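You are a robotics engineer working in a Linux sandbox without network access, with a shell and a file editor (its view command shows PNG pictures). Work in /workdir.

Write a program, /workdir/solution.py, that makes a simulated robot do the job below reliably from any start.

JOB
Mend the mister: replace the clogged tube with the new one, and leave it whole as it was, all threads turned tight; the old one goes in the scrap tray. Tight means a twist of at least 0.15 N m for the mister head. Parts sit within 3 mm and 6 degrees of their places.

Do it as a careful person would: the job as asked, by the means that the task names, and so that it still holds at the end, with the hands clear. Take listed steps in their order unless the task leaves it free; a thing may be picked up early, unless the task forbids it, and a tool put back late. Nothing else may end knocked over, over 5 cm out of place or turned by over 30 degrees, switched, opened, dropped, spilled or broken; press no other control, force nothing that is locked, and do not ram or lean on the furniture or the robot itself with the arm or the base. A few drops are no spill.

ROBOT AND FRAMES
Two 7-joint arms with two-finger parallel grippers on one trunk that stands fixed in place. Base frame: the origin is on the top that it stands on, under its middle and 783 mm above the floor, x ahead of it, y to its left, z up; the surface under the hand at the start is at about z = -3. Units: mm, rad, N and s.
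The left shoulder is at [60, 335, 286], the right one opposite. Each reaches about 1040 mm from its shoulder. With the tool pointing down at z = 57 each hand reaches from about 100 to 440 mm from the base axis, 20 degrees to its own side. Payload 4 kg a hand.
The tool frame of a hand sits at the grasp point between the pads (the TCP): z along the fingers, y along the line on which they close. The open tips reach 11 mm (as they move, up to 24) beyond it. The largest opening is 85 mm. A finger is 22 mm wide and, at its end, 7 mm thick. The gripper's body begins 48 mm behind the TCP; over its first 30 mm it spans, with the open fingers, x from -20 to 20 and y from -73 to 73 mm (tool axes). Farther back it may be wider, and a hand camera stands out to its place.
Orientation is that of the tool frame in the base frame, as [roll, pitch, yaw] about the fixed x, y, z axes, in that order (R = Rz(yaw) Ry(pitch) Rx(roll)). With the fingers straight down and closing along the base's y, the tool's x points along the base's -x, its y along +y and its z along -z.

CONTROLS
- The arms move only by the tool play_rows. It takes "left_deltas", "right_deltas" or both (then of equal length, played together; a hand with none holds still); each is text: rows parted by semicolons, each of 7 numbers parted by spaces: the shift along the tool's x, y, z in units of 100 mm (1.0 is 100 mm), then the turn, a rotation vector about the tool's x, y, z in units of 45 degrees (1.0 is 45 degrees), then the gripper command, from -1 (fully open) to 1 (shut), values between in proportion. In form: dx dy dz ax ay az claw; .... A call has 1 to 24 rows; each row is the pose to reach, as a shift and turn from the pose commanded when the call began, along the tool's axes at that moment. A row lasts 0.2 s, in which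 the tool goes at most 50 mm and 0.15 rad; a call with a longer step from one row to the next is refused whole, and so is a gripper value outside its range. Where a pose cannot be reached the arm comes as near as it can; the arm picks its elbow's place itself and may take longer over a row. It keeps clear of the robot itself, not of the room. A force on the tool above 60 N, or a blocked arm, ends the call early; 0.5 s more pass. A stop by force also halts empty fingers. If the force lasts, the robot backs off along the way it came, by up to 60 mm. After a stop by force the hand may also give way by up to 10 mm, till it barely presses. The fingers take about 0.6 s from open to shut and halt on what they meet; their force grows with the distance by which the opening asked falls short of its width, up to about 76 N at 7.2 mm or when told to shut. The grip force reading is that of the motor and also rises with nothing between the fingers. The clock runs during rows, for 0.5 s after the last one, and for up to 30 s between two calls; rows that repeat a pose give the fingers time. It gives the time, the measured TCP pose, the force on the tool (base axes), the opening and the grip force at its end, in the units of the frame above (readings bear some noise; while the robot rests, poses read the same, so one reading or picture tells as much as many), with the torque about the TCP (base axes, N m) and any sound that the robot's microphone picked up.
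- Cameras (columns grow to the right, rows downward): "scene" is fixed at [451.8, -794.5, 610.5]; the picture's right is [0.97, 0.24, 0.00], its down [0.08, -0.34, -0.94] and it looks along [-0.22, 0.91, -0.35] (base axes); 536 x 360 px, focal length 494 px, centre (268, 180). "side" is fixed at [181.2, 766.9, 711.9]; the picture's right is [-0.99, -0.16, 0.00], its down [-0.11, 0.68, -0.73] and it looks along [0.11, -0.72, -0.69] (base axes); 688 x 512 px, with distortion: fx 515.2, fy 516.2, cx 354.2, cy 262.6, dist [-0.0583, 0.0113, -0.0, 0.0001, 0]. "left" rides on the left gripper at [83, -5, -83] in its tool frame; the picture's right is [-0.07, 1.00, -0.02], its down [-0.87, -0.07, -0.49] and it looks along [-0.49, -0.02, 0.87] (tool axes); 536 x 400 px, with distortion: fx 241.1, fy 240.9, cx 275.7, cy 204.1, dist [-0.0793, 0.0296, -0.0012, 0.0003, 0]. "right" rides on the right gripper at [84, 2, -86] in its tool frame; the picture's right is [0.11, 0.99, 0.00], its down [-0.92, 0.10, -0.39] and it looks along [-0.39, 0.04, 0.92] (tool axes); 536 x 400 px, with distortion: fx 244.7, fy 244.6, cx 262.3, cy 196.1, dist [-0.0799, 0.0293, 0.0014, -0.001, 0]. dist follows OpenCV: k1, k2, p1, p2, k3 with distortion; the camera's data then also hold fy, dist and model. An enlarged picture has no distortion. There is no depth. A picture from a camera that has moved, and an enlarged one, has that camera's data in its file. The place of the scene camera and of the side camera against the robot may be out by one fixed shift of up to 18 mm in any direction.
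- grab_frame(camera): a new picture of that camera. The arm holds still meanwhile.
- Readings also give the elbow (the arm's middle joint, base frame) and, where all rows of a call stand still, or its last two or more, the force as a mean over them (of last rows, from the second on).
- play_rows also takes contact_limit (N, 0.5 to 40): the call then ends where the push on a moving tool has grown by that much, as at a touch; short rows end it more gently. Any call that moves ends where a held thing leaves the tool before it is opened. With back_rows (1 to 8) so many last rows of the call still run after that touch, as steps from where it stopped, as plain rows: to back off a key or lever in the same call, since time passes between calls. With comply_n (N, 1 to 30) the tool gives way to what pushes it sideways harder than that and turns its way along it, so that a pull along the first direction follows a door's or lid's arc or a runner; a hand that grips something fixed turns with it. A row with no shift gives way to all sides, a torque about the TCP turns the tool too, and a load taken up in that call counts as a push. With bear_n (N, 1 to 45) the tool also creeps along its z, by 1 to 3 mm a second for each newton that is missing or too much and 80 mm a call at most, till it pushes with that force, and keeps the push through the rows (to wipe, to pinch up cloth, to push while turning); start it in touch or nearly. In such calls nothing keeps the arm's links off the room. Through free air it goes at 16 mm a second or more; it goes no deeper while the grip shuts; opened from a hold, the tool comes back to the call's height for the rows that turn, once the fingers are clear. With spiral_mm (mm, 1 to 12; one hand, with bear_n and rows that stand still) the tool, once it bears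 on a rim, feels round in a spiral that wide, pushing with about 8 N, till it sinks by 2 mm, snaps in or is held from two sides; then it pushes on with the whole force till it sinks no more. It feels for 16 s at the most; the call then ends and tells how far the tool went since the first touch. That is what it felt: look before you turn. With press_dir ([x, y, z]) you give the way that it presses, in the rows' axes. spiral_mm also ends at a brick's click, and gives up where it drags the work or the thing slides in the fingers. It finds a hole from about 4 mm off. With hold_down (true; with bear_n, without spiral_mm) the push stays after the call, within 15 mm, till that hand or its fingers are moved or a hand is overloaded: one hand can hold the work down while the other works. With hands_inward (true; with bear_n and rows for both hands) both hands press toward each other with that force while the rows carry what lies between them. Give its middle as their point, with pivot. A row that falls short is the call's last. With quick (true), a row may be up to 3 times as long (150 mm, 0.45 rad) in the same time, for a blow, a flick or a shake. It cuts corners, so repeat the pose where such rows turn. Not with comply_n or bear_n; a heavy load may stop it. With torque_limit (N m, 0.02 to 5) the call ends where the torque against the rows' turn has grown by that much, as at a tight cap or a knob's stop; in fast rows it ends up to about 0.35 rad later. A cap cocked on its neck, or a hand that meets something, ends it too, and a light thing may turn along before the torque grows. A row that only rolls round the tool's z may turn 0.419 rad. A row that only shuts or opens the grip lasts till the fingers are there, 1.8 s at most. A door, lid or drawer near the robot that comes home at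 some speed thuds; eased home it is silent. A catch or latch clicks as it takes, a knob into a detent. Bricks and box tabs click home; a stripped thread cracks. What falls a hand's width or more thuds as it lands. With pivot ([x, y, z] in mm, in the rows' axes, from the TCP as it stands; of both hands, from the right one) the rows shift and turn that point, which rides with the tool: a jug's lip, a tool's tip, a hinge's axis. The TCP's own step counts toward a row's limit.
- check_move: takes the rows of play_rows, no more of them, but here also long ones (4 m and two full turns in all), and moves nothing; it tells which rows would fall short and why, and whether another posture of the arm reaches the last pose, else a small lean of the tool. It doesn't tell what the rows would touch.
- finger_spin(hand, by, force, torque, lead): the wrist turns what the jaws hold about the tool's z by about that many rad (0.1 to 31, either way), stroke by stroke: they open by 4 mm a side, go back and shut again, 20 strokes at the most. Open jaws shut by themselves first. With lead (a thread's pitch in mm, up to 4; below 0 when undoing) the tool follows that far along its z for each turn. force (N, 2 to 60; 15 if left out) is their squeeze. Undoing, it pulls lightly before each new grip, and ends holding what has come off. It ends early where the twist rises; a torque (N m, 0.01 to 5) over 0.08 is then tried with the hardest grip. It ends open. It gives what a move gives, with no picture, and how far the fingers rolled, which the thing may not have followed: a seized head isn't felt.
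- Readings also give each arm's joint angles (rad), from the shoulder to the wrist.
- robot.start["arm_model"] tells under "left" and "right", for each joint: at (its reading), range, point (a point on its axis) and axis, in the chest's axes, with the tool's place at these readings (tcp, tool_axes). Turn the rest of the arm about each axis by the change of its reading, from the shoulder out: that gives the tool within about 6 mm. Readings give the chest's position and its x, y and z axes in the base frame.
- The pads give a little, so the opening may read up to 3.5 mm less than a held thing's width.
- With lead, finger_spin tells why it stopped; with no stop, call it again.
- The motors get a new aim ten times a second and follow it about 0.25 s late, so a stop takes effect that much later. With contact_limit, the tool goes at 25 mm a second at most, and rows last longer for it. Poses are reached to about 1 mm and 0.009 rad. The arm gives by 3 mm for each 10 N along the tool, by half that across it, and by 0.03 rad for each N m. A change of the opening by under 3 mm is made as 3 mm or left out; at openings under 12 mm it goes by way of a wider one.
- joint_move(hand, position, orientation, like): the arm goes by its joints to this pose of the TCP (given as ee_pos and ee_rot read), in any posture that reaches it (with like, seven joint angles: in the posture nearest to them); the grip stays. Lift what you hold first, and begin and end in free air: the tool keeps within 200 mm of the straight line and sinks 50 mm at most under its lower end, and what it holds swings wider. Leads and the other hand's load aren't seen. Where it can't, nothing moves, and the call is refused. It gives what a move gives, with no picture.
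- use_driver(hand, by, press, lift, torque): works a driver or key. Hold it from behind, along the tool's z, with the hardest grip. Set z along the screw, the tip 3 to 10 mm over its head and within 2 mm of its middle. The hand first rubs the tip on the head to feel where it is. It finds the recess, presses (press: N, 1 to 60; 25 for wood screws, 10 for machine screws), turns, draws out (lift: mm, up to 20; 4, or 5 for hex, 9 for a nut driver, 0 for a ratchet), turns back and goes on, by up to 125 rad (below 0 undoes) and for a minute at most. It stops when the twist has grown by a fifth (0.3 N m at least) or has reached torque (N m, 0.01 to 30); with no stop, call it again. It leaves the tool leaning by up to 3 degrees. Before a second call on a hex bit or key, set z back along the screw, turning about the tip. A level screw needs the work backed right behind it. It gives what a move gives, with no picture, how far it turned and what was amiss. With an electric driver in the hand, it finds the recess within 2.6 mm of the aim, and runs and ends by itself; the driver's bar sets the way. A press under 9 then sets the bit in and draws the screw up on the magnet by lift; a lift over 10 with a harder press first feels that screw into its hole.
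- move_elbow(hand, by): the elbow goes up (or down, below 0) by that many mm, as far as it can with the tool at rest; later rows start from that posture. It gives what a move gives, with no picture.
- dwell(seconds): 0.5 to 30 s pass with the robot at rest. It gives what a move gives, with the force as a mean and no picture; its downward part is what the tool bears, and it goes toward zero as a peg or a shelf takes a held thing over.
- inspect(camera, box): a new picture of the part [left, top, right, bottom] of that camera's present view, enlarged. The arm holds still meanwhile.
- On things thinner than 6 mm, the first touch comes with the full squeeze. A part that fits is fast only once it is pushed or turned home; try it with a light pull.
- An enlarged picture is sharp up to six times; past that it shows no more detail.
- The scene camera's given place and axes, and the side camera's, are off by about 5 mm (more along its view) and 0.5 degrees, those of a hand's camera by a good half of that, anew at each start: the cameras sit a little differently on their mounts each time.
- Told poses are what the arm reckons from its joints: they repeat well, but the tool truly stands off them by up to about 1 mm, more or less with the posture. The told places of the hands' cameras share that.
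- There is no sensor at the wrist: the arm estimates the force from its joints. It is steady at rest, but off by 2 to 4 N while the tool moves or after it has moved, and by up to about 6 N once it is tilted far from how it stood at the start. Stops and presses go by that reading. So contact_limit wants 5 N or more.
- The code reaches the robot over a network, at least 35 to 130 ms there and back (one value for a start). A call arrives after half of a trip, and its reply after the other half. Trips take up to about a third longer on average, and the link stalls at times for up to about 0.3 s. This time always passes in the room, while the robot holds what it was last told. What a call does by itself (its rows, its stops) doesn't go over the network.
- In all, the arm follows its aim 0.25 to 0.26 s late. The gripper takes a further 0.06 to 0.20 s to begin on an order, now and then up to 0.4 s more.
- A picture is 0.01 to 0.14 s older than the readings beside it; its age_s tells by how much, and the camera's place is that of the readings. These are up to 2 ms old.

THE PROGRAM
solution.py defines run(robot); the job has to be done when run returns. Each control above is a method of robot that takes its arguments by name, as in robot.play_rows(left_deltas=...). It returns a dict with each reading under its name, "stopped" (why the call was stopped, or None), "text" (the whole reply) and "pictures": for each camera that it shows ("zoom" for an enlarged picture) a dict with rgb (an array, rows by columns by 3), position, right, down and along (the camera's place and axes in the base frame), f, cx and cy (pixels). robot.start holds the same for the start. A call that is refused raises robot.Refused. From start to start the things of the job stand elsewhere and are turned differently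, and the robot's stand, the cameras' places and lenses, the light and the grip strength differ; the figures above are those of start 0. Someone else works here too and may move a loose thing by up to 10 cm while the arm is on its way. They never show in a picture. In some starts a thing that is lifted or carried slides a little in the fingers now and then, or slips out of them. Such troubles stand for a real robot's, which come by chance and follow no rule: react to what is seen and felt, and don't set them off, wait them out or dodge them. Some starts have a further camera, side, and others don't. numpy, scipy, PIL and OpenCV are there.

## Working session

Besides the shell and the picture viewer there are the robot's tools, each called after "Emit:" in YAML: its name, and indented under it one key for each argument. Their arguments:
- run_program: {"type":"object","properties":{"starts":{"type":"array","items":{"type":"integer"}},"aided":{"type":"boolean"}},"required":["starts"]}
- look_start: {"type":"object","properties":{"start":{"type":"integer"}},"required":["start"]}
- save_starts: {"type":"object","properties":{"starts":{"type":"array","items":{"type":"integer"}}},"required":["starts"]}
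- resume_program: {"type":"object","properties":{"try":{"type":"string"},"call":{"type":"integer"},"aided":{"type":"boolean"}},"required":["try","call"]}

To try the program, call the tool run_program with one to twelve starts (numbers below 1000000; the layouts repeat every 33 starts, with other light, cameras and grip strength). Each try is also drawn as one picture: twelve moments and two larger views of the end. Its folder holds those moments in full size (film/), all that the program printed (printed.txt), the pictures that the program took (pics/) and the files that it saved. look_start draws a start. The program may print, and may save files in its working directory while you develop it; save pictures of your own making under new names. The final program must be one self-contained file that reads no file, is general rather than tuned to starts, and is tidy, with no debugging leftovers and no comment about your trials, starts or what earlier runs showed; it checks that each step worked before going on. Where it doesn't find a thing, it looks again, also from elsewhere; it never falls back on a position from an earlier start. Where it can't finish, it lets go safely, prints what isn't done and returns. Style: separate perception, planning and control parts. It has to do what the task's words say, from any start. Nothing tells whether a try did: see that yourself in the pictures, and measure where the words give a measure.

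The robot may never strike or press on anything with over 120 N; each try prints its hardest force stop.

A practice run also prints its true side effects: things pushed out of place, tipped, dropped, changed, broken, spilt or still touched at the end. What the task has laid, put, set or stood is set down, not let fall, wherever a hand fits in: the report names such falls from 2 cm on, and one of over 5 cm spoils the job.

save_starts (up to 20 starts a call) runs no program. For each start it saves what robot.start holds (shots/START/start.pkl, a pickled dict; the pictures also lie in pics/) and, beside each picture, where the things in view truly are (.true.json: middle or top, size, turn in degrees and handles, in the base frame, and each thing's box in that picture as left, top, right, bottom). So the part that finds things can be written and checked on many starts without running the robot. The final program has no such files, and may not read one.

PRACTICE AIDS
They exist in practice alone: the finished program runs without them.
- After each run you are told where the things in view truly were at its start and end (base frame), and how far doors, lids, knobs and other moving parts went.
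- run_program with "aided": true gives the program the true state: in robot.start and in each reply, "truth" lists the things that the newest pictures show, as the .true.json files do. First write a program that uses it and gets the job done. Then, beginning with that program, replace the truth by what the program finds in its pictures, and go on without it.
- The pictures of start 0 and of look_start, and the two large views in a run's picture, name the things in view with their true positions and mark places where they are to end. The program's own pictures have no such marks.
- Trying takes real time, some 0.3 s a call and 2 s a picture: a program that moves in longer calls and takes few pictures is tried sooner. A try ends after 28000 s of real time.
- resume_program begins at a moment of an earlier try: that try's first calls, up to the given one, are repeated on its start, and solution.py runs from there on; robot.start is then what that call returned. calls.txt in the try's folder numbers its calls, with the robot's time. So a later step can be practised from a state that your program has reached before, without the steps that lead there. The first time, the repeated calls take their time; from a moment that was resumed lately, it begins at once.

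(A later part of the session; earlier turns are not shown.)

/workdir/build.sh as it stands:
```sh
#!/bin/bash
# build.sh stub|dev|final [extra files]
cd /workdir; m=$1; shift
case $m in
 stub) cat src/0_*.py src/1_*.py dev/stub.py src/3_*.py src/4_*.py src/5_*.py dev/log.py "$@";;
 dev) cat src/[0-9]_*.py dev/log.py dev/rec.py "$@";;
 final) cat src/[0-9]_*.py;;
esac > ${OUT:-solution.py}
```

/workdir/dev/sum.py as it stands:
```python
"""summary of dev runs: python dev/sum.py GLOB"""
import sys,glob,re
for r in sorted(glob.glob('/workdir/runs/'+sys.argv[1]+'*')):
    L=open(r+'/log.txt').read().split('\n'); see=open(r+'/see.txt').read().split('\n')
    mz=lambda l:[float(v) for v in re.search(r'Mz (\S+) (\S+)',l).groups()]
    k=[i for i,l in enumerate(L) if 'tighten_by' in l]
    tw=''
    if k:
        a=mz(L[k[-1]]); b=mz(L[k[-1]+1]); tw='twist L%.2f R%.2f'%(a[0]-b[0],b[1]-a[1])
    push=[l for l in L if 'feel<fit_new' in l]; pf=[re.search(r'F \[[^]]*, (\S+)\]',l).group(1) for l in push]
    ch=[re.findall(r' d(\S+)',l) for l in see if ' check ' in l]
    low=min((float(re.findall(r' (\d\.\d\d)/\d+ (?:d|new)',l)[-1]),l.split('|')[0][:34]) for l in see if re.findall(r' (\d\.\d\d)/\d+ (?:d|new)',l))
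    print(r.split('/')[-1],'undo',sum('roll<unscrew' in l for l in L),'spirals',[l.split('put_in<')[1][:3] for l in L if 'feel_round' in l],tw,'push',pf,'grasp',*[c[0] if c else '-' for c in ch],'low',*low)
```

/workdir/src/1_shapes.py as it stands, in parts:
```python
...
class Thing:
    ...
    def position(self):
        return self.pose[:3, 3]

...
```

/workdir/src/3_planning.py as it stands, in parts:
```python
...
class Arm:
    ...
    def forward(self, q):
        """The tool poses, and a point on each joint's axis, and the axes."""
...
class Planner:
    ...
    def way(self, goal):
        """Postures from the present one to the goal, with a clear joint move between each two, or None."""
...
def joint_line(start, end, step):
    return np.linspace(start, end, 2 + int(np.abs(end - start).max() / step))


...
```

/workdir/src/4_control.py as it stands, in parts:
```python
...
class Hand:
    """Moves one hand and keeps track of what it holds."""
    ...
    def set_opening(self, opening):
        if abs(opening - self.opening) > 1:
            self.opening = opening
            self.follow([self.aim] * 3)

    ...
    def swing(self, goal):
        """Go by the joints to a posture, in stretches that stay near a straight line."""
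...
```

Emit:
run_program:
  starts: [1016,1017,1018,1019,1020,1021,1022,2013,2014,2015]

```text
start 1016: the program ran to its end; ended at 499 s after 235 calls; force stops 0; side effects: none; picture: runs/018_start1016/film.png
truly, at the start (base frame, mm): mister bottle middle [295.0, 83.0, 62.0], turned 163.0 degrees; new tube middle [326.0, 287.0, 74.0], turned -50.0 degrees; mister head middle [309.0, 90.0, 149.0], turned -154.0 degrees; scrap top [205.0, 309.0, -2.0], turned -83.0 degrees; tube holder middle [326.0, 287.0, 40.0], turned -106.0 degrees; scrap tray middle [205.0, 309.0, 9.0], turned -83.0 degrees; iron rest middle [314.0, -118.0, 7.0], turned -85.0 degrees; lint roller middle [358.0, 674.0, 138.0], turned -84.0 degrees; white napkin middle [552.0, 217.0, -5.0], its own corners [[346.0, 376.0, -5.0], [396.0, 33.0, -5.0], [737.0, 68.0, -4.0], [689.0, 412.0, -5.0]], 100% lying open
truly, at the end (base frame, mm): mister bottle middle [295.0, 84.0, 62.0], turned 167.0 degrees; new tube middle [295.0, 84.0, 79.0], turned -95.0 degrees; mister head middle [281.0, 89.0, 148.0], turned -19.0 degrees; clogged tube middle [194.0, 312.0, 9.0], turned -170.0 degrees; scrap top [205.0, 309.0, -2.0], turned -83.0 degrees; iron rest middle [314.0, -118.0, 7.0], turned -85.0 degrees; tube holder middle [326.0, 287.0, 40.0], turned -106.0 degrees; scrap tray middle [205.0, 309.0, 9.0], turned -83.0 degrees; white napkin middle [552.0, 217.0, -5.0], its own corners [[346.0, 377.0, -5.0], [396.0, 33.0, -5.0], [737.0, 68.0, -4.0], [689.0, 412.0, -5.0]], 100% lying open; green scarf middle [596.0, -295.0, 47.0], its own corners [[467.0, -135.0, 44.0], [496.0, -479.0, 45.0], [501.0, -476.0, 47.0], [473.0, -136.0, 46.0]], 28% lying open; maroon wrap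 middle [601.0, -297.0, 60.0], its own corners [[473.0, -134.0, 55.0], [503.0, -494.0, 56.0], [508.0, -487.0, 61.0], [478.0, -136.0, 60.0]], 29% lying open; cream shawl middle [622.0, -278.0, 79.0], its own corners [[488.0, -134.0, 77.0], [512.0, -442.0, 78.0], [517.0, -439.0, 83.0], [493.0, -135.0, 83.0]], 28% lying open; striped towel middle [615.0, -295.0, 33.0], its own corners [[472.0, -129.0, 28.0], [502.0, -482.0, 29.0], [507.0, -482.0, 35.0], [478.0, -130.0, 34.0]], 27% lying open; navy towel middle [626.0, -284.0, 8.0], its own corners [[487.0, -121.0, 5.0], [516.0, -464.0, 4.0], [522.0, -464.0, 11.0], [492.0, -122.0, 12.0]], 28% lying open
Done: the new tube is in, the head is tight and the clogged tube lies in the scrap tray.

start 1017: the program ran to its end; ended at 443 s after 220 calls; force stops 0; side effects: none; picture: runs/018_start1017/film.png
truly, at the start (base frame, mm): mister bottle middle [289.0, 43.0, 54.0], turned -176.0 degrees; new tube middle [283.0, 124.0, 64.0], turned 144.0 degrees; mister head middle [276.0, 43.0, 131.0], turned -2.0 degrees; scrap top [229.0, 279.0, -2.0], turned -107.0 degrees; lint roller middle [436.0, 700.0, 137.0], turned -102.0 degrees; lid middle [656.0, 618.0, 378.0], turned -142.0 degrees; laundry detergent middle [656.0, 618.0, 253.0], turned -142.0 degrees; scrap tray middle [229.0, 279.0, 8.0], turned -107.0 degrees; peg basket middle [532.0, 685.0, 577.0], turned -92.0 degrees; tube holder middle [283.0, 124.0, 34.0], turned -55.0 degrees; iron rest middle [282.0, -171.0, 6.0], turned -95.0 degrees; cream shawl middle [554.0, -346.0, 79.0], its own corners [[436.0, -188.0, 77.0], [426.0, -497.0, 77.0], [431.0, -495.0, 83.0], [441.0, -190.0, 83.0]], 28% lying open; white napkin middle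 [539.0, 153.0, -6.0], its own corners [[352.0, 334.0, -5.0], [363.0, -13.0, -6.0], [706.0, -15.0, -5.0], [696.0, 332.0, -5.0]], 100% lying open; maroon wrap middle [531.0, -364.0, 59.0], its own corners [[422.0, -187.0, 55.0], [412.0, -548.0, 56.0], [417.0, -541.0, 60.0], [426.0, -190.0, 60.0]], 29% lying open
truly, at the end (base frame, mm): mister bottle middle [290.0, 43.0, 54.0], turned -177.0 degrees; new tube middle [290.0, 43.0, 68.0], turned 124.0 degrees; mister head middle [284.0, 54.0, 129.0], turned -62.0 degrees; clogged tube middle [229.0, 289.0, 7.0], turned 162.0 degrees; scrap top [229.0, 279.0, -2.0], turned -107.0 degrees; iron rest middle [282.0, -171.0, 6.0], turned -95.0 degrees; tube holder middle [283.0, 124.0, 34.0], turned -55.0 degrees; white napkin middle [539.0, 153.0, -6.0], its own corners [[352.0, 334.0, -5.0], [363.0, -13.0, -6.0], [706.0, -15.0, -5.0], [696.0, 332.0, -5.0]], 100% lying open; scrap tray middle [229.0, 279.0, 8.0], turned -107.0 degrees; green scarf middle [526.0, -361.0, 46.0], its own corners [[416.0, -187.0, 43.0], [406.0, -532.0, 44.0], [411.0, -530.0, 46.0], [421.0, -189.0, 45.0]], 28% lying open; maroon wrap middle [531.0, -364.0, 59.0], its own corners [[422.0, -187.0, 55.0], [412.0, -548.0, 56.0], [417.0, -541.0, 60.0], [426.0, -190.0, 60.0]], 29% lying open; cream shawl middle [554.0, -346.0, 79.0], its own corners [[436.0, -188.0, 77.0], [426.0, -497.0, 77.0], [431.0, -495.0, 83.0], [441.0, -190.0, 83.0]], 28% lying open; striped towel middle [545.0, -363.0, 32.0], its own corners [[421.0, -182.0, 28.0], [412.0, -536.0, 29.0], [417.0, -536.0, 34.0], [426.0, -184.0, 34.0]], 27% lying open; navy towel middle [557.0, -353.0, 8.0], its own corners [[436.0, -175.0, 4.0], [428.0, -520.0, 4.0], [433.0, -520.0, 11.0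], [442.0, -177.0, 11.0]], 28% lying open
Done: the new tube is in, the head is tight and the clogged tube lies in the scrap tray.

start 1018: the program ran to its end; ended at 431 s after 208 calls; force stops 0; side effects: none; picture: runs/018_start1018/film.png
truly, at the start (base frame, mm): mister bottle middle [323.0, 138.0, 53.0], turned -161.0 degrees; new tube middle [256.0, 344.0, 64.0], turned 83.0 degrees; mister head middle [335.0, 142.0, 129.0], turned -161.0 degrees; scrap top [181.0, 291.0, -3.0], turned -82.0 degrees; lid middle [471.0, 647.0, 378.0], turned -49.0 degrees; laundry detergent middle [471.0, 647.0, 253.0], turned -49.0 degrees; iron rest middle [338.0, -140.0, 7.0], turned -80.0 degrees; lint roller middle [315.0, 745.0, 137.0], turned -97.0 degrees; peg basket middle [393.0, 769.0, 580.0], turned -79.0 degrees; tube holder middle [256.0, 344.0, 33.0], turned -60.0 degrees; white napkin middle [517.0, 252.0, -6.0], its own corners [[294.0, 387.0, -6.0], [382.0, 51.0, -6.0], [718.0, 125.0, -5.0], [631.0, 461.0, -6.0]], 100% lying open; lid middle [530.0, 840.0, 360.0], turned -114.0 degrees; scrap tray middle [181.0, 291.0, 9.0], turned -82.0 degrees
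truly, at the end (base frame, mm): mister bottle middle [323.0, 137.0, 53.0], turned -165.0 degrees; new tube middle [324.0, 138.0, 68.0], turned 136.0 degrees; mister head middle [323.0, 150.0, 129.0], turned -91.0 degrees; clogged tube middle [175.0, 303.0, 7.0], turned -164.0 degrees; scrap top [181.0, 291.0, -3.0], turned -82.0 degrees; iron rest middle [338.0, -140.0, 7.0], turned -80.0 degrees; scrap tray middle [181.0, 291.0, 9.0], turned -82.0 degrees; white napkin middle [517.0, 252.0, -6.0], its own corners [[295.0, 387.0, -6.0], [382.0, 51.0, -6.0], [718.0, 125.0, -5.0], [631.0, 461.0, -6.0]], 100% lying open; tube holder middle [256.0, 344.0, 33.0], turned -60.0 degrees; green scarf middle [619.0, -252.0, 46.0], its own corners [[473.0, -107.0, 43.0], [540.0, -446.0, 44.0], [545.0, -442.0, 46.0], [478.0, -108.0, 45.0]], 28% lying open; cream shawl middle [643.0, -232.0, 79.0], its own corners [[493.0, -104.0, 76.0], [552.0, -407.0, 77.0], [556.0, -404.0, 83.0], [498.0, -105.0, 82.0]], 28% lying open; maroon wrap middle [624.0, -254.0, 59.0], its own corners [[479.0, -106.0, 54.0], [549.0, -460.0, 55.0], [553.0, -452.0, 60.0], [484.0, -108.0, 60.0]], 29% lying open; striped towel middle [638.0, -250.0, 32.0], its own corners [[477.0, -101.0, 28.0], [547.0, -448.0, 29.0], [552.0, -447.0, 34.0], [483.0, -102.0, 33.0]], 27% lying open; navy towel middle [647.0, -237.0, 7.0], its own corners [[490.0, -91.0, 4.0], [559.0, -429.0, 4.0], [564.0, -428.0, 10.0], [496.0, -92.0, 11.0]], 28% lying open
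Done: the new tube is in, the head is tight and the clogged tube lies in the scrap tray.

start 1019: the program ran to its end; ended at 409 s after 208 calls; force stops 0; side effects: none; picture: runs/018_start1019/film.png
truly, at the start (base frame, mm): mister bottle middle [272.0, 80.0, 60.0], turned 175.0 degrees; new tube middle [339.0, 266.0, 71.0], turned 121.0 degrees; mister head middle [271.0, 67.0, 139.0], turned 85.0 degrees; scrap top [233.0, 270.0, 3.0], turned -98.0 degrees; iron rest middle [283.0, -147.0, 13.0], turned -92.0 degrees; tube holder middle [339.0, 266.0, 40.0], turned -84.0 degrees; white napkin middle [558.0, 158.0, 0.0], its own corners [[372.0, 341.0, 0.0], [381.0, -6.0, -1.0], [725.0, -10.0, 0.0], [716.0, 336.0, 0.0]], 100% lying open; lint roller middle [411.0, 670.0, 142.0], turned -90.0 degrees; scrap tray middle [233.0, 270.0, 13.0], turned -98.0 degrees
truly, at the end (base frame, mm): mister bottle middle [272.0, 79.0, 60.0], turned 171.0 degrees; new tube middle [271.0, 79.0, 75.0], turned 74.0 degrees; mister head middle [279.0, 90.0, 137.0], turned -123.0 degrees; clogged tube middle [242.0, 275.0, 12.0], turned 169.0 degrees; scrap top [233.0, 270.0, 3.0], turned -98.0 degrees; iron rest middle [283.0, -147.0, 13.0], turned -92.0 degrees; tube holder middle [339.0, 266.0, 40.0], turned -84.0 degrees; scrap tray middle [233.0, 270.0, 13.0], turned -98.0 degrees; white napkin middle [558.0, 158.0, 0.0], its own corners [[372.0, 341.0, 0.0], [381.0, -6.0, -1.0], [725.0, -10.0, 0.0], [716.0, 336.0, 0.0]], 100% lying open
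Done: the new tube is in, the head is tight and the clogged tube lies in the scrap tray.

start 1020: the program ran to its end; ended at 416 s after 213 calls; force stops 0; side effects: none; picture: runs/018_start1020/film.png
truly, at the start (base frame, mm): mister bottle middle [293.0, 136.0, 58.0], turned -163.0 degrees; new tube middle [383.0, 268.0, 71.0], turned 116.0 degrees; mister head middle [297.0, 151.0, 145.0], turned -105.0 degrees; scrap top [295.0, 324.0, -6.0], turned -107.0 degrees; tube holder middle [383.0, 268.0, 36.0], turned -85.0 degrees; iron rest middle [284.0, -94.0, 4.0], turned -98.0 degrees; white napkin middle [590.0, 180.0, -9.0], its own corners [[424.0, 381.0, -9.0], [396.0, 35.0, -9.0], [737.0, -5.0, -8.0], [765.0, 341.0, -9.0]], 100% lying open; scrap tray middle [295.0, 324.0, 4.0], turned -107.0 degrees; lid middle [668.0, 578.0, 375.0], turned -148.0 degrees
truly, at the end (base frame, mm): mister bottle middle [293.0, 136.0, 58.0], turned -167.0 degrees; new tube middle [294.0, 135.0, 75.0], turned 76.0 degrees; mister head middle [282.0, 146.0, 145.0], turned -42.0 degrees; clogged tube middle [285.0, 331.0, 4.0], turned -25.0 degrees; scrap top [295.0, 324.0, -6.0], turned -107.0 degrees; iron rest middle [284.0, -94.0, 4.0], turned -98.0 degrees; tube holder middle [383.0, 268.0, 36.0], turned -85.0 degrees; scrap tray middle [295.0, 324.0, 4.0], turned -107.0 degrees; white napkin middle [590.0, 180.0, -9.0], its own corners [[424.0, 381.0, -9.0], [396.0, 35.0, -9.0], [737.0, -5.0, -8.0], [765.0, 341.0, -9.0]], 100% lying open
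Done: the new tube is in, the head is tight and the clogged tube lies in the scrap tray.

start 1021: the program ran to its end; ended at 494 s after 240 calls; force stops 0; side effects: none; picture: runs/018_start1021/film.png
truly, at the start (base frame, mm): mister bottle middle [363.0, 161.0, 57.0], turned -163.0 degrees; new tube middle [356.0, 299.0, 68.0], turned 117.0 degrees; mister head middle [360.0, 175.0, 139.0], turned -78.0 degrees; scrap top [256.0, 307.0, -5.0], turned -114.0 degrees; tube holder middle [356.0, 299.0, 35.0], turned -102.0 degrees; iron rest middle [273.0, -140.0, 4.0], turned -97.0 degrees; white napkin middle [584.0, 142.0, -8.0], its own corners [[420.0, 345.0, -7.0], [389.0, -1.0, -8.0], [729.0, -45.0, -7.0], [762.0, 300.0, -7.0]], 100% lying open; scrap tray middle [256.0, 307.0, 6.0], turned -114.0 degrees; peg basket middle [642.0, 670.0, 569.0], turned -99.0 degrees; lint roller middle [553.0, 685.0, 134.0], turned -36.0 degrees
truly, at the end (base frame, mm): mister bottle middle [362.0, 161.0, 57.0], turned -163.0 degrees; new tube middle [362.0, 161.0, 72.0], turned 94.0 degrees; mister head middle [351.0, 170.0, 139.0], turned -39.0 degrees; clogged tube middle [269.0, 306.0, 6.0], turned 160.0 degrees; scrap top [256.0, 307.0, -5.0], turned -114.0 degrees; tube holder middle [356.0, 299.0, 35.0], turned -102.0 degrees; scrap tray middle [256.0, 307.0, 6.0], turned -114.0 degrees; iron rest middle [273.0, -140.0, 4.0], turned -97.0 degrees; white napkin middle [584.0, 142.0, -8.0], its own corners [[420.0, 345.0, -7.0], [389.0, -1.0, -8.0], [729.0, -45.0, -7.0], [762.0, 300.0, -7.0]], 100% lying open
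Done: the new tube is in, the head is tight and the clogged tube lies in the scrap tray.

start 1022: the program ran to its end; ended at 418 s after 206 calls; force stops 0; side effects: none; picture: runs/018_start1022/film.png
truly, at the start (base frame, mm): mister bottle middle [242.0, 122.0, 58.0], turned 153.0 degrees; new tube middle [300.0, 283.0, 69.0], turned -85.0 degrees; mister head middle [240.0, 136.0, 141.0], turned -80.0 degrees; scrap top [206.0, 281.0, -4.0], turned -94.0 degrees; tube holder middle [300.0, 283.0, 36.0], turned -97.0 degrees; scrap tray middle [206.0, 281.0, 7.0], turned -94.0 degrees; lint roller middle [345.0, 690.0, 138.0], turned -50.0 degrees; laundry detergent middle [538.0, 621.0, 252.0], turned -38.0 degrees; white napkin middle [535.0, 185.0, -7.0], its own corners [[336.0, 353.0, -6.0], [371.0, 8.0, -7.0], [714.0, 29.0, -6.0], [679.0, 374.0, -6.0]], 100% lying open; iron rest middle [283.0, -140.0, 6.0], turned -88.0 degrees
truly, at the end (base frame, mm): mister bottle middle [243.0, 122.0, 58.0], turned 147.0 degrees; new tube middle [243.0, 122.0, 73.0], turned -123.0 degrees; mister head middle [256.0, 128.0, 140.0], turned -154.0 degrees; clogged tube middle [207.0, 287.0, 7.0], turned 178.0 degrees; scrap top [206.0, 281.0, -4.0], turned -94.0 degrees; iron rest middle [283.0, -140.0, 6.0], turned -88.0 degrees; tube holder middle [300.0, 283.0, 36.0], turned -97.0 degrees; scrap tray middle [206.0, 281.0, 7.0], turned -94.0 degrees; white napkin middle [535.0, 185.0, -7.0], its own corners [[336.0, 353.0, -6.0], [371.0, 7.0, -7.0], [714.0, 29.0, -6.0], [679.0, 375.0, -6.0]], 100% lying open
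Done: the new tube is in, the head is tight and the clogged tube lies in the scrap tray.

start 2013: the program ran to its end; ended at 392 s after 204 calls; force stops 0; side effects: none; picture: runs/018_start2013/film.png
truly, at the start (base frame, mm): mister bottle middle [310.0, 132.0, 66.0], turned 161.0 degrees; new tube middle [378.0, 268.0, 78.0], turned -28.0 degrees; mister head middle [295.0, 134.0, 154.0], turned -5.0 degrees; scrap top [297.0, 335.0, 1.0], turned -116.0 degrees; iron rest middle [287.0, -99.0, 11.0], turned -99.0 degrees; tube holder middle [378.0, 268.0, 43.0], turned -114.0 degrees; lint roller middle [549.0, 742.0, 141.0], turned -121.0 degrees; scrap tray middle [297.0, 335.0, 13.0], turned -116.0 degrees; laundry detergent middle [756.0, 572.0, 257.0], turned -115.0 degrees
truly, at the end (base frame, mm): mister bottle middle [308.0, 132.0, 66.0], turned 163.0 degrees; new tube middle [308.0, 133.0, 82.0], turned -44.0 degrees; mister head middle [294.0, 138.0, 152.0], turned -25.0 degrees; clogged tube middle [287.0, 346.0, 12.0], turned -46.0 degrees; scrap top [297.0, 335.0, 1.0], turned -116.0 degrees; iron rest middle [287.0, -99.0, 11.0], turned -99.0 degrees; tube holder middle [378.0, 268.0, 43.0], turned -114.0 degrees; scrap tray middle [297.0, 335.0, 13.0], turned -116.0 degrees; white napkin middle [600.0, 168.0, -2.0], its own corners [[439.0, 373.0, -2.0], [403.0, 28.0, -2.0], [743.0, -21.0, -1.0], [780.0, 324.0, -2.0]], 100% lying open
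Done: the new tube is in, the head is tight and the clogged tube lies in the scrap tray.

start 2014: the program ran to its end; ended at 462 s after 221 calls; force stops 0; side effects: none; picture: runs/018_start2014/film.png
truly, at the start (base frame, mm): mister bottle middle [357.0, 219.0, 51.0], turned -141.0 degrees; new tube middle [348.0, 366.0, 62.0], turned 123.0 degrees; mister head middle [368.0, 227.0, 127.0], turned -141.0 degrees; scrap top [231.0, 374.0, -4.0], turned -95.0 degrees; iron rest middle [275.0, -77.0, 4.0], turned -95.0 degrees; tube holder middle [348.0, 366.0, 32.0], turned -84.0 degrees; lint roller middle [432.0, 708.0, 134.0], turned -67.0 degrees; scrap tray middle [231.0, 374.0, 7.0], turned -95.0 degrees; laundry detergent middle [633.0, 677.0, 252.0], turned -93.0 degrees; white napkin middle [568.0, 211.0, -7.0], its own corners [[393.0, 404.0, -7.0], [382.0, 57.0, -7.0], [724.0, 33.0, -6.0], [736.0, 380.0, -7.0]], 100% lying open; cream shawl middle [551.0, -288.0, 77.0], its own corners [[444.0, -123.0, 75.0], [413.0, -430.0, 76.0], [419.0, -428.0, 81.0], [448.0, -125.0, 81.0]], 28% lying open
truly, at the end (base frame, mm): mister bottle middle [357.0, 220.0, 51.0], turned -142.0 degrees; new tube middle [357.0, 219.0, 66.0], turned 88.0 degrees; mister head middle [346.0, 226.0, 127.0], turned -29.0 degrees; clogged tube middle [244.0, 383.0, 5.0], turned -179.0 degrees; scrap top [231.0, 374.0, -4.0], turned -95.0 degrees; tube holder middle [348.0, 366.0, 32.0], turned -84.0 degrees; iron rest middle [275.0, -77.0, 4.0], turned -95.0 degrees; white napkin middle [568.0, 211.0, -7.0], its own corners [[393.0, 404.0, -7.0], [382.0, 58.0, -7.0], [724.0, 33.0, -6.0], [736.0, 380.0, -7.0]], 100% lying open; scrap tray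 middle [231.0, 374.0, 7.0], turned -95.0 degrees
Done: the new tube is in, the head is tight and the clogged tube lies in the scrap tray.

start 2015: the program ran to its end; ended at 407 s after 209 calls; force stops 0; side effects: none; picture: runs/018_start2015/film.png
truly, at the start (base frame, mm): mister bottle middle [312.0, 206.0, 63.0], turned -137.0 degrees; new tube middle [275.0, 398.0, 74.0], turned -55.0 degrees; mister head middle [312.0, 192.0, 146.0], turned 89.0 degrees; scrap top [202.0, 367.0, 3.0], turned -86.0 degrees; iron rest middle [301.0, -47.0, 12.0], turned -84.0 degrees; lint roller middle [357.0, 705.0, 142.0], turned -69.0 degrees; tube holder middle [275.0, 398.0, 42.0], turned -71.0 degrees; cream shawl middle [611.0, -203.0, 85.0], its own corners [[475.0, -61.0, 82.0], [503.0, -368.0, 83.0], [507.0, -366.0, 88.0], [480.0, -62.0, 88.0]], 28% lying open; maroon wrap middle [590.0, -223.0, 65.0], its own corners [[460.0, -62.0, 60.0], [495.0, -421.0, 61.0], [499.0, -413.0, 66.0], [465.0, -63.0, 66.0]], 29% lying open; green scarf middle [585.0, -221.0, 52.0], its own corners [[454.0, -62.0, 49.0], [487.0, -406.0, 50.0], [492.0, -403.0, 52.0], [460.0, -63.0, 51.0]], 28% lying open; scrap tray middle [202.0, 367.0, 15.0], turned -86.0 degrees; striped towel middle [604.0, -220.0, 38.0], its own corners [[459.0, -56.0, 33.0], [493.0, -409.0, 34.0], [499.0, -408.0, 40.0], [465.0, -58.0, 39.0]], 27% lying open; white napkin middle [535.0, 291.0, 0.0], its own corners [[326.0, 447.0, 0.0], [380.0, 105.0, 0.0], [721.0, 145.0, 1.0], [668.0, 488.0, 0.0]], 100% lying open; navy towel middle [615.0, -209.0, 13.0], its own corners [[473.0, -48.0, 10.0], [508.0, -391.0, 10.0], [513.0, -391.0, 16.0], [479.0, -49.0, 17.0]], 28% lying open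; peg basket middle [462.0, 817.0, 586.0], turned -84.0 degrees; laundry detergent middle [584.0, 796.0, 259.0], turned -139.0 degrees
truly, at the end (base frame, mm): mister bottle middle [312.0, 207.0, 63.0], turned -133.0 degrees; new tube middle [312.0, 206.0, 78.0], turned -105.0 degrees; mister head middle [307.0, 220.0, 144.0], turned -71.0 degrees; clogged tube middle [202.0, 377.0, 13.0], turned -163.0 degrees; scrap top [202.0, 367.0, 3.0], turned -86.0 degrees; iron rest middle [301.0, -47.0, 12.0], turned -84.0 degrees; scrap tray middle [202.0, 367.0, 15.0], turned -86.0 degrees; tube holder middle [275.0, 398.0, 42.0], turned -71.0 degrees; white napkin middle [535.0, 291.0, 0.0], its own corners [[326.0, 447.0, 0.0], [380.0, 105.0, 0.0], [721.0, 145.0, 1.0], [668.0, 487.0, 0.0]], 100% lying open; green scarf middle [585.0, -221.0, 52.0], its own corners [[454.0, -62.0, 49.0], [487.0, -406.0, 50.0], [492.0, -403.0, 52.0], [460.0, -63.0, 51.0]], 28% lying open
Done: the new tube is in, the head is tight and the clogged tube lies in the scrap tray.
```

```bash
cd /workdir && python dev/sum.py 018 | cut -c1-170; cat > dev/drop.py <<'E'

# ===== drop injection (development)
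DROPS = ['mister head', 'clogged tube', 'new tube']
_travel = Hand.travel
def _dropping(self, way, rows):
    thing = self.held
    if not (self.side == 'left' and thing and thing.name in DROPS):
        return _travel(self, way, rows)
    DROPS.remove(thing.name)
    rng = np.random.default_rng(int(np.abs(self.q).sum() * 1e3))
    line = np.vstack([joint_line(a, b, 0.02) for a, b in zip(way, way[1:])])
    track = self.arm.forward(line)[0][:, :2, 3]
    run = np.r_[0, np.linalg.norm(np.diff(track, axis=0), axis=1).cumsum()]
    k = int(np.searchsorted(run, run[-1] * rng.uniform(0.3, 0.7)))
    before = [w for w in way[1:] if np.abs(line - w).max(1).argmin() < k]
    for w in before + [line[k]]: self.swing(w)
    self.held = None
    print('DROP', thing.name, 'at', thing.position.round(), 'call', self.link.n)
    self.set_opening(self.width + 8); self.set_opening(0)
    self.held = thing
    self.swing(way[1 + len(before)])
Hand.travel = _dropping
E
./build.sh dev dev/drop.py
```

```text
018_start1016 undo 6 spirals [] twist L0.69 R0.81 push ['19.5'] grasp 0.7 0.7 1.0 1.5 low 0.44 L15 c120 locat new tube True 0s 
018_start1017 undo 5 spirals [] twist L0.80 R0.92 push ['22.7'] grasp 1.3 2.1 1.7 1.9 low 0.48 L18 c135 locat mister head True 0s
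018_start1018 undo 5 spirals [] twist L0.69 R0.44 push ['24.9'] grasp 1.2 1.3 1.2 1.6 low 0.39 L19 c139 locat mister head True 0s
018_start1019 undo 4 spirals ['put'] twist L0.74 R0.72 push ['22.3'] grasp 3.2 0.8 1.0 0.9 low 0.5 L1 c7 locat mister True 3s 
018_start1020 undo 5 spirals [] twist L0.97 R0.74 push ['26.3'] grasp 1.1 2.3 2.5 0.8 low 0.12 L14 c109 locat new tube True 3s 
018_start1021 undo 6 spirals ['put'] twist L1.18 R1.29 push ['24.2'] grasp 1.4 1.2 0.8 1.7 low 0.39 L21 c164 locat bottle True 0s 
018_start1022 undo 4 spirals [] twist L1.04 R0.86 push ['22.4'] grasp 1.2 0.7 0.7 1.4 low 0.38 L20 c146 check mister head None 0s
018_start2013 undo 4 spirals ['put'] twist L0.63 R0.81 push ['21.3'] grasp 1.0 1.4 1.3 1.4 low 0.4 L20 c146 check mister head None 1s
018_start2014 undo 5 spirals [] twist L0.74 R0.48 push ['26.7'] grasp 0.9 0.7 2.3 1.1 low 0.39 L13 c100 check clogged tube None 1
018_start2015 undo 3 spirals [] twist L0.96 R0.88 push ['25.9'] grasp 0.5 2.1 2.2 1.3 low 0.38 L12 c88 locat new tube True 0s 
```

Emit:
run_program:
  starts: [0,1,2,4]
  aided: true

```text
start 0: the program ran to its end; ended at 323 s after 150 calls; force stops 0; side effects: ms tube was dropped, not set down; picture: runs/019_start0/film.png
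truly, at the start (base frame, mm): mister bottle middle [310.0, 132.0, 66.0], turned 161.0 degrees; new tube middle [378.0, 268.0, 78.0], turned -28.0 degrees; mister head middle [295.0, 134.0, 154.0], turned -5.0 degrees; scrap top [297.0, 335.0, 1.0], turned -116.0 degrees; tube holder middle [378.0, 268.0, 43.0], turned -114.0 degrees; scrap tray middle [297.0, 335.0, 13.0], turned -116.0 degrees; iron rest middle [287.0, -99.0, 11.0], turned -99.0 degrees; lid middle [756.0, 572.0, 382.0], turned -115.0 degrees; lint roller middle [549.0, 742.0, 141.0], turned -121.0 degrees; white napkin middle [600.0, 168.0, -2.0], its own corners [[439.0, 373.0, -2.0], [403.0, 27.0, -2.0], [743.0, -21.0, -1.0], [780.0, 324.0, -2.0]], 100% lying open
truly, at the end (base frame, mm): mister bottle middle [309.0, 133.0, 66.0], turned 163.0 degrees; new tube middle [352.0, 199.0, 72.0], turned -30.0 degrees; mister head middle [422.0, 196.0, 30.0], turned -133.0 degrees; clogged tube middle [308.0, 329.0, 12.0], turned 138.0 degrees; scrap top [297.0, 335.0, 1.0], turned -116.0 degrees; iron rest middle [287.0, -99.0, 11.0], turned -99.0 degrees; tube holder middle [378.0, 268.0, 43.0], turned -114.0 degrees; scrap tray middle [297.0, 335.0, 13.0], turned -116.0 degrees; white napkin middle [600.0, 168.0, -2.0], its own corners [[439.0, 373.0, -2.0], [403.0, 27.0, -2.0], [743.0, -21.0, -2.0], [780.0, 324.0, -2.0]], 100% lying open
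DROP mister head at [390. 126. 116.] call 63
Trying to take the head off: the mister head slipped out of the fingers.
DROP clogged tube at [251. 281. 120.] call 80
Trying to put the clogged tube in the scrap tray: the clogged tube slipped out of the fingers.
DROP new tube at [352. 199. 150.] call 128
Trying to put the new tube in: the new tube slipped out of the fingers.
Trying to put the new tube in: there is no room to grip the new tube.
Trying to put the new tube in: there is no room to grip the new tube.
Trying to put the new tube in: there is no room to grip the new tube.
Trying to put the new tube in: there is no room to grip the new tube.
Not done: put the new tube in; screw the head on tight; let go of the bottle.

start 1: the program ran to its end; ended at 533 s after 223 calls; force stops 0; side effects: ms tube was dropped, not set down; picture: runs/019_start1/film.png
truly, at the start (base frame, mm): mister bottle middle [357.0, 219.0, 51.0], turned -141.0 degrees; new tube middle [348.0, 366.0, 62.0], turned 123.0 degrees; mister head middle [368.0, 227.0, 127.0], turned -141.0 degrees; scrap top [231.0, 374.0, -4.0], turned -95.0 degrees; tube holder middle [348.0, 366.0, 32.0], turned -84.0 degrees; lint roller middle [432.0, 708.0, 134.0], turned -67.0 degrees; lid middle [633.0, 677.0, 377.0], turned -93.0 degrees; iron rest middle [275.0, -77.0, 4.0], turned -95.0 degrees; scrap tray middle [231.0, 374.0, 7.0], turned -95.0 degrees; laundry detergent middle [633.0, 677.0, 252.0], turned -93.0 degrees; white napkin middle [568.0, 211.0, -7.0], its own corners [[393.0, 404.0, -7.0], [382.0, 57.0, -7.0], [724.0, 33.0, -6.0], [736.0, 380.0, -7.0]], 100% lying open
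truly, at the end (base frame, mm): mister bottle middle [358.0, 219.0, 51.0], turned -143.0 degrees; new tube middle [360.0, 312.0, 57.0], turned 107.0 degrees; mister head middle [295.0, 290.0, 7.0], turned 69.0 degrees; clogged tube middle [222.0, 386.0, 5.0], turned -7.0 degrees; scrap top [231.0, 374.0, -4.0], turned -95.0 degrees; tube holder middle [348.0, 366.0, 32.0], turned -84.0 degrees; iron rest middle [275.0, -77.0, 4.0], turned -95.0 degrees; white napkin middle [568.0, 211.0, -7.0], its own corners [[393.0, 404.0, -7.0], [382.0, 57.0, -7.0], [724.0, 33.0, -6.0], [736.0, 380.0, -7.0]], 100% lying open; scrap tray middle [231.0, 374.0, 7.0], turned -95.0 degrees; lint roller middle [432.0, 708.0, 134.0], turned -67.0 degrees
DROP mister head at [353. 276. 143.] call 71
Trying to take the head off: the mister head slipped out of the fingers.
DROP clogged tube at [157. 296. 108.] call 88
Trying to put the clogged tube in the scrap tray: the clogged tube slipped out of the fingers.
DROP new tube at [360. 313. 125.] call 145
Trying to put the new tube in: the new tube slipped out of the fingers.
Trying to put the new tube in: the new tube is not to be seen.
Trying to put the new tube in: there is no room to grip the new tube.
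Trying to put the new tube in: the new tube is not to be seen.
Trying to put the new tube in: the new tube is not to be seen.
Not done: put the new tube in; screw the head on tight; let go of the bottle.

start 2: the program ran to its end; ended at 190 s after 82 calls; force stops 0; side effects: ms old was dropped, not set down; picture: runs/019_start2/film.png
truly, at the start (base frame, mm): mister bottle middle [312.0, 206.0, 63.0], turned -137.0 degrees; new tube middle [275.0, 397.0, 74.0], turned -55.0 degrees; mister head middle [312.0, 192.0, 146.0], turned 89.0 degrees; scrap top [202.0, 367.0, 3.0], turned -86.0 degrees; lint roller middle [358.0, 704.0, 142.0], turned -69.0 degrees; iron rest middle [301.0, -48.0, 12.0], turned -84.0 degrees; tube holder middle [275.0, 397.0, 42.0], turned -71.0 degrees; laundry detergent middle [585.0, 796.0, 259.0], turned -139.0 degrees; cream shawl middle [611.0, -203.0, 85.0], its own corners [[475.0, -61.0, 82.0], [502.0, -369.0, 83.0], [507.0, -366.0, 88.0], [480.0, -62.0, 88.0]], 28% lying open; maroon wrap middle [590.0, -223.0, 65.0], its own corners [[460.0, -62.0, 60.0], [495.0, -421.0, 61.0], [499.0, -414.0, 66.0], [465.0, -64.0, 66.0]], 29% lying open; green scarf middle [585.0, -221.0, 52.0], its own corners [[454.0, -62.0, 49.0], [487.0, -406.0, 50.0], [492.0, -403.0, 52.0], [460.0, -63.0, 51.0]], 28% lying open; striped towel middle [604.0, -221.0, 38.0], its own corners [[459.0, -56.0, 33.0], [493.0, -409.0, 34.0], [498.0, -409.0, 40.0], [465.0, -58.0, 39.0]], 27% lying open
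truly, at the end (base frame, mm): mister bottle middle [311.0, 206.0, 63.0], turned -137.0 degrees; new tube middle [275.0, 397.0, 74.0], turned -55.0 degrees; mister head middle [332.0, 285.0, 29.0], turned -107.0 degrees; clogged tube middle [221.0, 144.0, 9.0], turned 176.0 degrees; scrap top [202.0, 367.0, 3.0], turned -86.0 degrees; iron rest middle [301.0, -48.0, 12.0], turned -84.0 degrees; scrap tray middle [202.0, 367.0, 15.0], turned -86.0 degrees; tube holder middle [275.0, 397.0, 42.0], turned -71.0 degrees; white napkin middle [535.0, 290.0, 0.0], its own corners [[327.0, 447.0, 0.0], [380.0, 104.0, 0.0], [721.0, 144.0, 1.0], [668.0, 487.0, 0.0]], 100% lying open; lint roller middle [358.0, 704.0, 142.0], turned -69.0 degrees
DROP mister head at [333. 273. 102.] call 50
Trying to take the head off: the mister head slipped out of the fingers.
DROP clogged tube at [177. 358. 123.] call 68
Trying to put the clogged tube in the scrap tray: the clogged tube slipped out of the fingers.
Trying to put the clogged tube in the scrap tray: there is no room to grip the clogged tube.
Trying to put the clogged tube in the scrap tray: there is no room to grip the clogged tube.
Trying to put the clogged tube in the scrap tray: there is no room to grip the clogged tube.
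Trying to put the clogged tube in the scrap tray: there is no room to grip the clogged tube.
Not done: put the clogged tube in the scrap tray; put the new tube in; screw the head on tight; let go of the bottle.

start 4: the program ran to its end; ended at 257 s after 114 calls; force stops 0; side effects: ms old was dropped, not set down; ms head was dropped, not set down; picture: runs/019_start4/film.png
truly, at the start (base frame, mm): mister bottle middle [279.0, 337.0, 59.0], turned -161.0 degrees; new tube middle [334.0, 535.0, 71.0], turned 45.0 degrees; mister head middle [293.0, 342.0, 142.0], turned -161.0 degrees; scrap top [239.0, 546.0, -3.0], turned -103.0 degrees; cream shawl middle [569.0, -57.0, 78.0], its own corners [[453.0, 101.0, 76.0], [440.0, -207.0, 76.0], [445.0, -205.0, 82.0], [457.0, 100.0, 82.0]], 28% lying open; tube holder middle [334.0, 535.0, 37.0], turned -55.0 degrees; maroon wrap middle [546.0, -75.0, 58.0], its own corners [[438.0, 102.0, 54.0], [426.0, -258.0, 55.0], [431.0, -251.0, 59.0], [443.0, 100.0, 59.0]], 29% lying open; green scarf middle [541.0, -72.0, 45.0], its own corners [[432.0, 103.0, 42.0], [420.0, -242.0, 43.0], [426.0, -240.0, 45.0], [438.0, 101.0, 44.0]], 28% lying open; iron rest middle [282.0, 137.0, 5.0], turned -92.0 degrees; striped towel middle [560.0, -74.0, 31.0], its own corners [[438.0, 108.0, 27.0], [426.0, -246.0, 28.0], [431.0, -246.0, 33.0], [443.0, 106.0, 33.0]], 27% lying open; scrap tray middle [239.0, 546.0, 8.0], turned -103.0 degrees; navy towel middle [572.0, -64.0, 7.0], its own corners [[453.0, 115.0, 3.0], [442.0, -230.0, 3.0], [448.0, -231.0, 10.0], [458.0, 112.0, 10.0]], 28% lying open
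truly, at the end (base frame, mm): mister bottle middle [279.0, 338.0, 59.0], turned -162.0 degrees; new tube middle [334.0, 535.0, 71.0], turned 45.0 degrees; mister head middle [402.0, 396.0, 9.0], turned 98.0 degrees; clogged tube middle [201.0, 378.0, 3.0], turned 18.0 degrees; scrap top [239.0, 546.0, -3.0], turned -103.0 degrees; iron rest middle [282.0, 137.0, 5.0], turned -92.0 degrees; tube holder middle [334.0, 535.0, 37.0], turned -55.0 degrees; scrap tray middle [239.0, 546.0, 8.0], turned -103.0 degrees; white napkin middle [558.0, 442.0, -6.0], its own corners [[372.0, 625.0, -6.0], [380.0, 279.0, -7.0], [724.0, 273.0, -6.0], [716.0, 620.0, -6.0]], 100% lying open; green scarf middle [541.0, -72.0, 45.0], its own corners [[432.0, 103.0, 42.0], [420.0, -242.0, 43.0], [426.0, -240.0, 45.0], [438.0, 101.0, 44.0]], 28% lying open; maroon wrap middle [546.0, -75.0, 58.0], its own corners [[438.0, 102.0, 54.0], [426.0, -258.0, 55.0], [431.0, -251.0, 59.0], [443.0, 100.0, 59.0]], 29% lying open; cream shawl middle [569.0, -57.0, 78.0], its own corners [[453.0, 101.0, 76.0], [440.0, -207.0, 76.0], [445.0, -205.0, 82.0], [457.0, 100.0, 82.0]], 28% lying open; striped towel middle [560.0, -74.0, 31.0], its own corners [[438.0, 108.0, 27.0], [426.0, -246.0, 28.0], [431.0, -246.0, 33.0], [443.0, 106.0, 33.0]], 27% lying open
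DROP mister head at [350. 299. 187.] call 87
Trying to take the head off: the mister head slipped out of the fingers.
DROP clogged tube at [193. 434. 125.] call 104
Trying to put the clogged tube in the scrap tray: the clogged tube slipped out of the fingers.
Trying to put the clogged tube in the scrap tray: there is no room to grip the clogged tube.
Trying to put the clogged tube in the scrap tray: there is no room to grip the clogged tube.
Trying to put the clogged tube in the scrap tray: there is no room to grip the clogged tube.
Trying to put the clogged tube in the scrap tray: there is no room to grip the clogged tube.
Not done: put the clogged tube in the scrap tray; put the new tube in; screw the head on tight; let go of the bottle.
```

```bash
cd /workdir && ls && ls runs | tail -5 && wc -l src/*.py && cat build.sh && cat dev/drop.py
```

```text
build.sh
dev
lg.sh
mont.py
pics
runs
shots
solution.py
src
start0
tab.py
018_start2015
019_start0
019_start1
019_start2
019_start4
   96 src/0_geometry.py
  218 src/1_shapes.py
  399 src/2_perception.py
  397 src/3_planning.py
  162 src/4_control.py
  319 src/5_job.py
 1591 total
#!/bin/bash
# build.sh stub|dev|final [extra files]
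cd /workdir; m=$1; shift
case $m in
 stub) cat src/0_*.py src/1_*.py dev/stub.py src/3_*.py src/4_*.py src/5_*.py dev/log.py "$@";;
 dev) cat src/[0-9]_*.py dev/log.py dev/rec.py "$@";;
 final) cat src/[0-9]_*.py;;
esac > ${OUT:-solution.py}

# ===== drop injection (development)
DROPS = ['mister head', 'clogged tube', 'new tube']
_travel = Hand.travel
def _dropping(self, way, rows):
    thing = self.held
    if not (self.side == 'left' and thing and thing.name in DROPS):
        return _travel(self, way, rows)
    DROPS.remove(thing.name)
    rng = np.random.default_rng(int(np.abs(self.q).sum() * 1e3))
    line = np.vstack([joint_line(a, b, 0.02) for a, b in zip(way, way[1:])])
    track = self.arm.forward(line)[0][:, :2, 3]
    run = np.r_[0, np.linalg.norm(np.diff(track, axis=0), axis=1).cumsum()]
    k = int(np.searchsorted(run, run[-1] * rng.uniform(0.3, 0.7)))
    before = [w for w in way[1:] if np.abs(line - w).max(1).argmin() < k]
    for w in before + [line[k]]: self.swing(w)
    self.held = None
    print('DROP', thing.name, 'at', thing.position.round(), 'call', self.link.n)
    self.set_opening(self.width + 8); self.set_opening(0)
    self.held = thing
    self.swing(way[1 + len(before)])
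Hand.travel = _dropping
```

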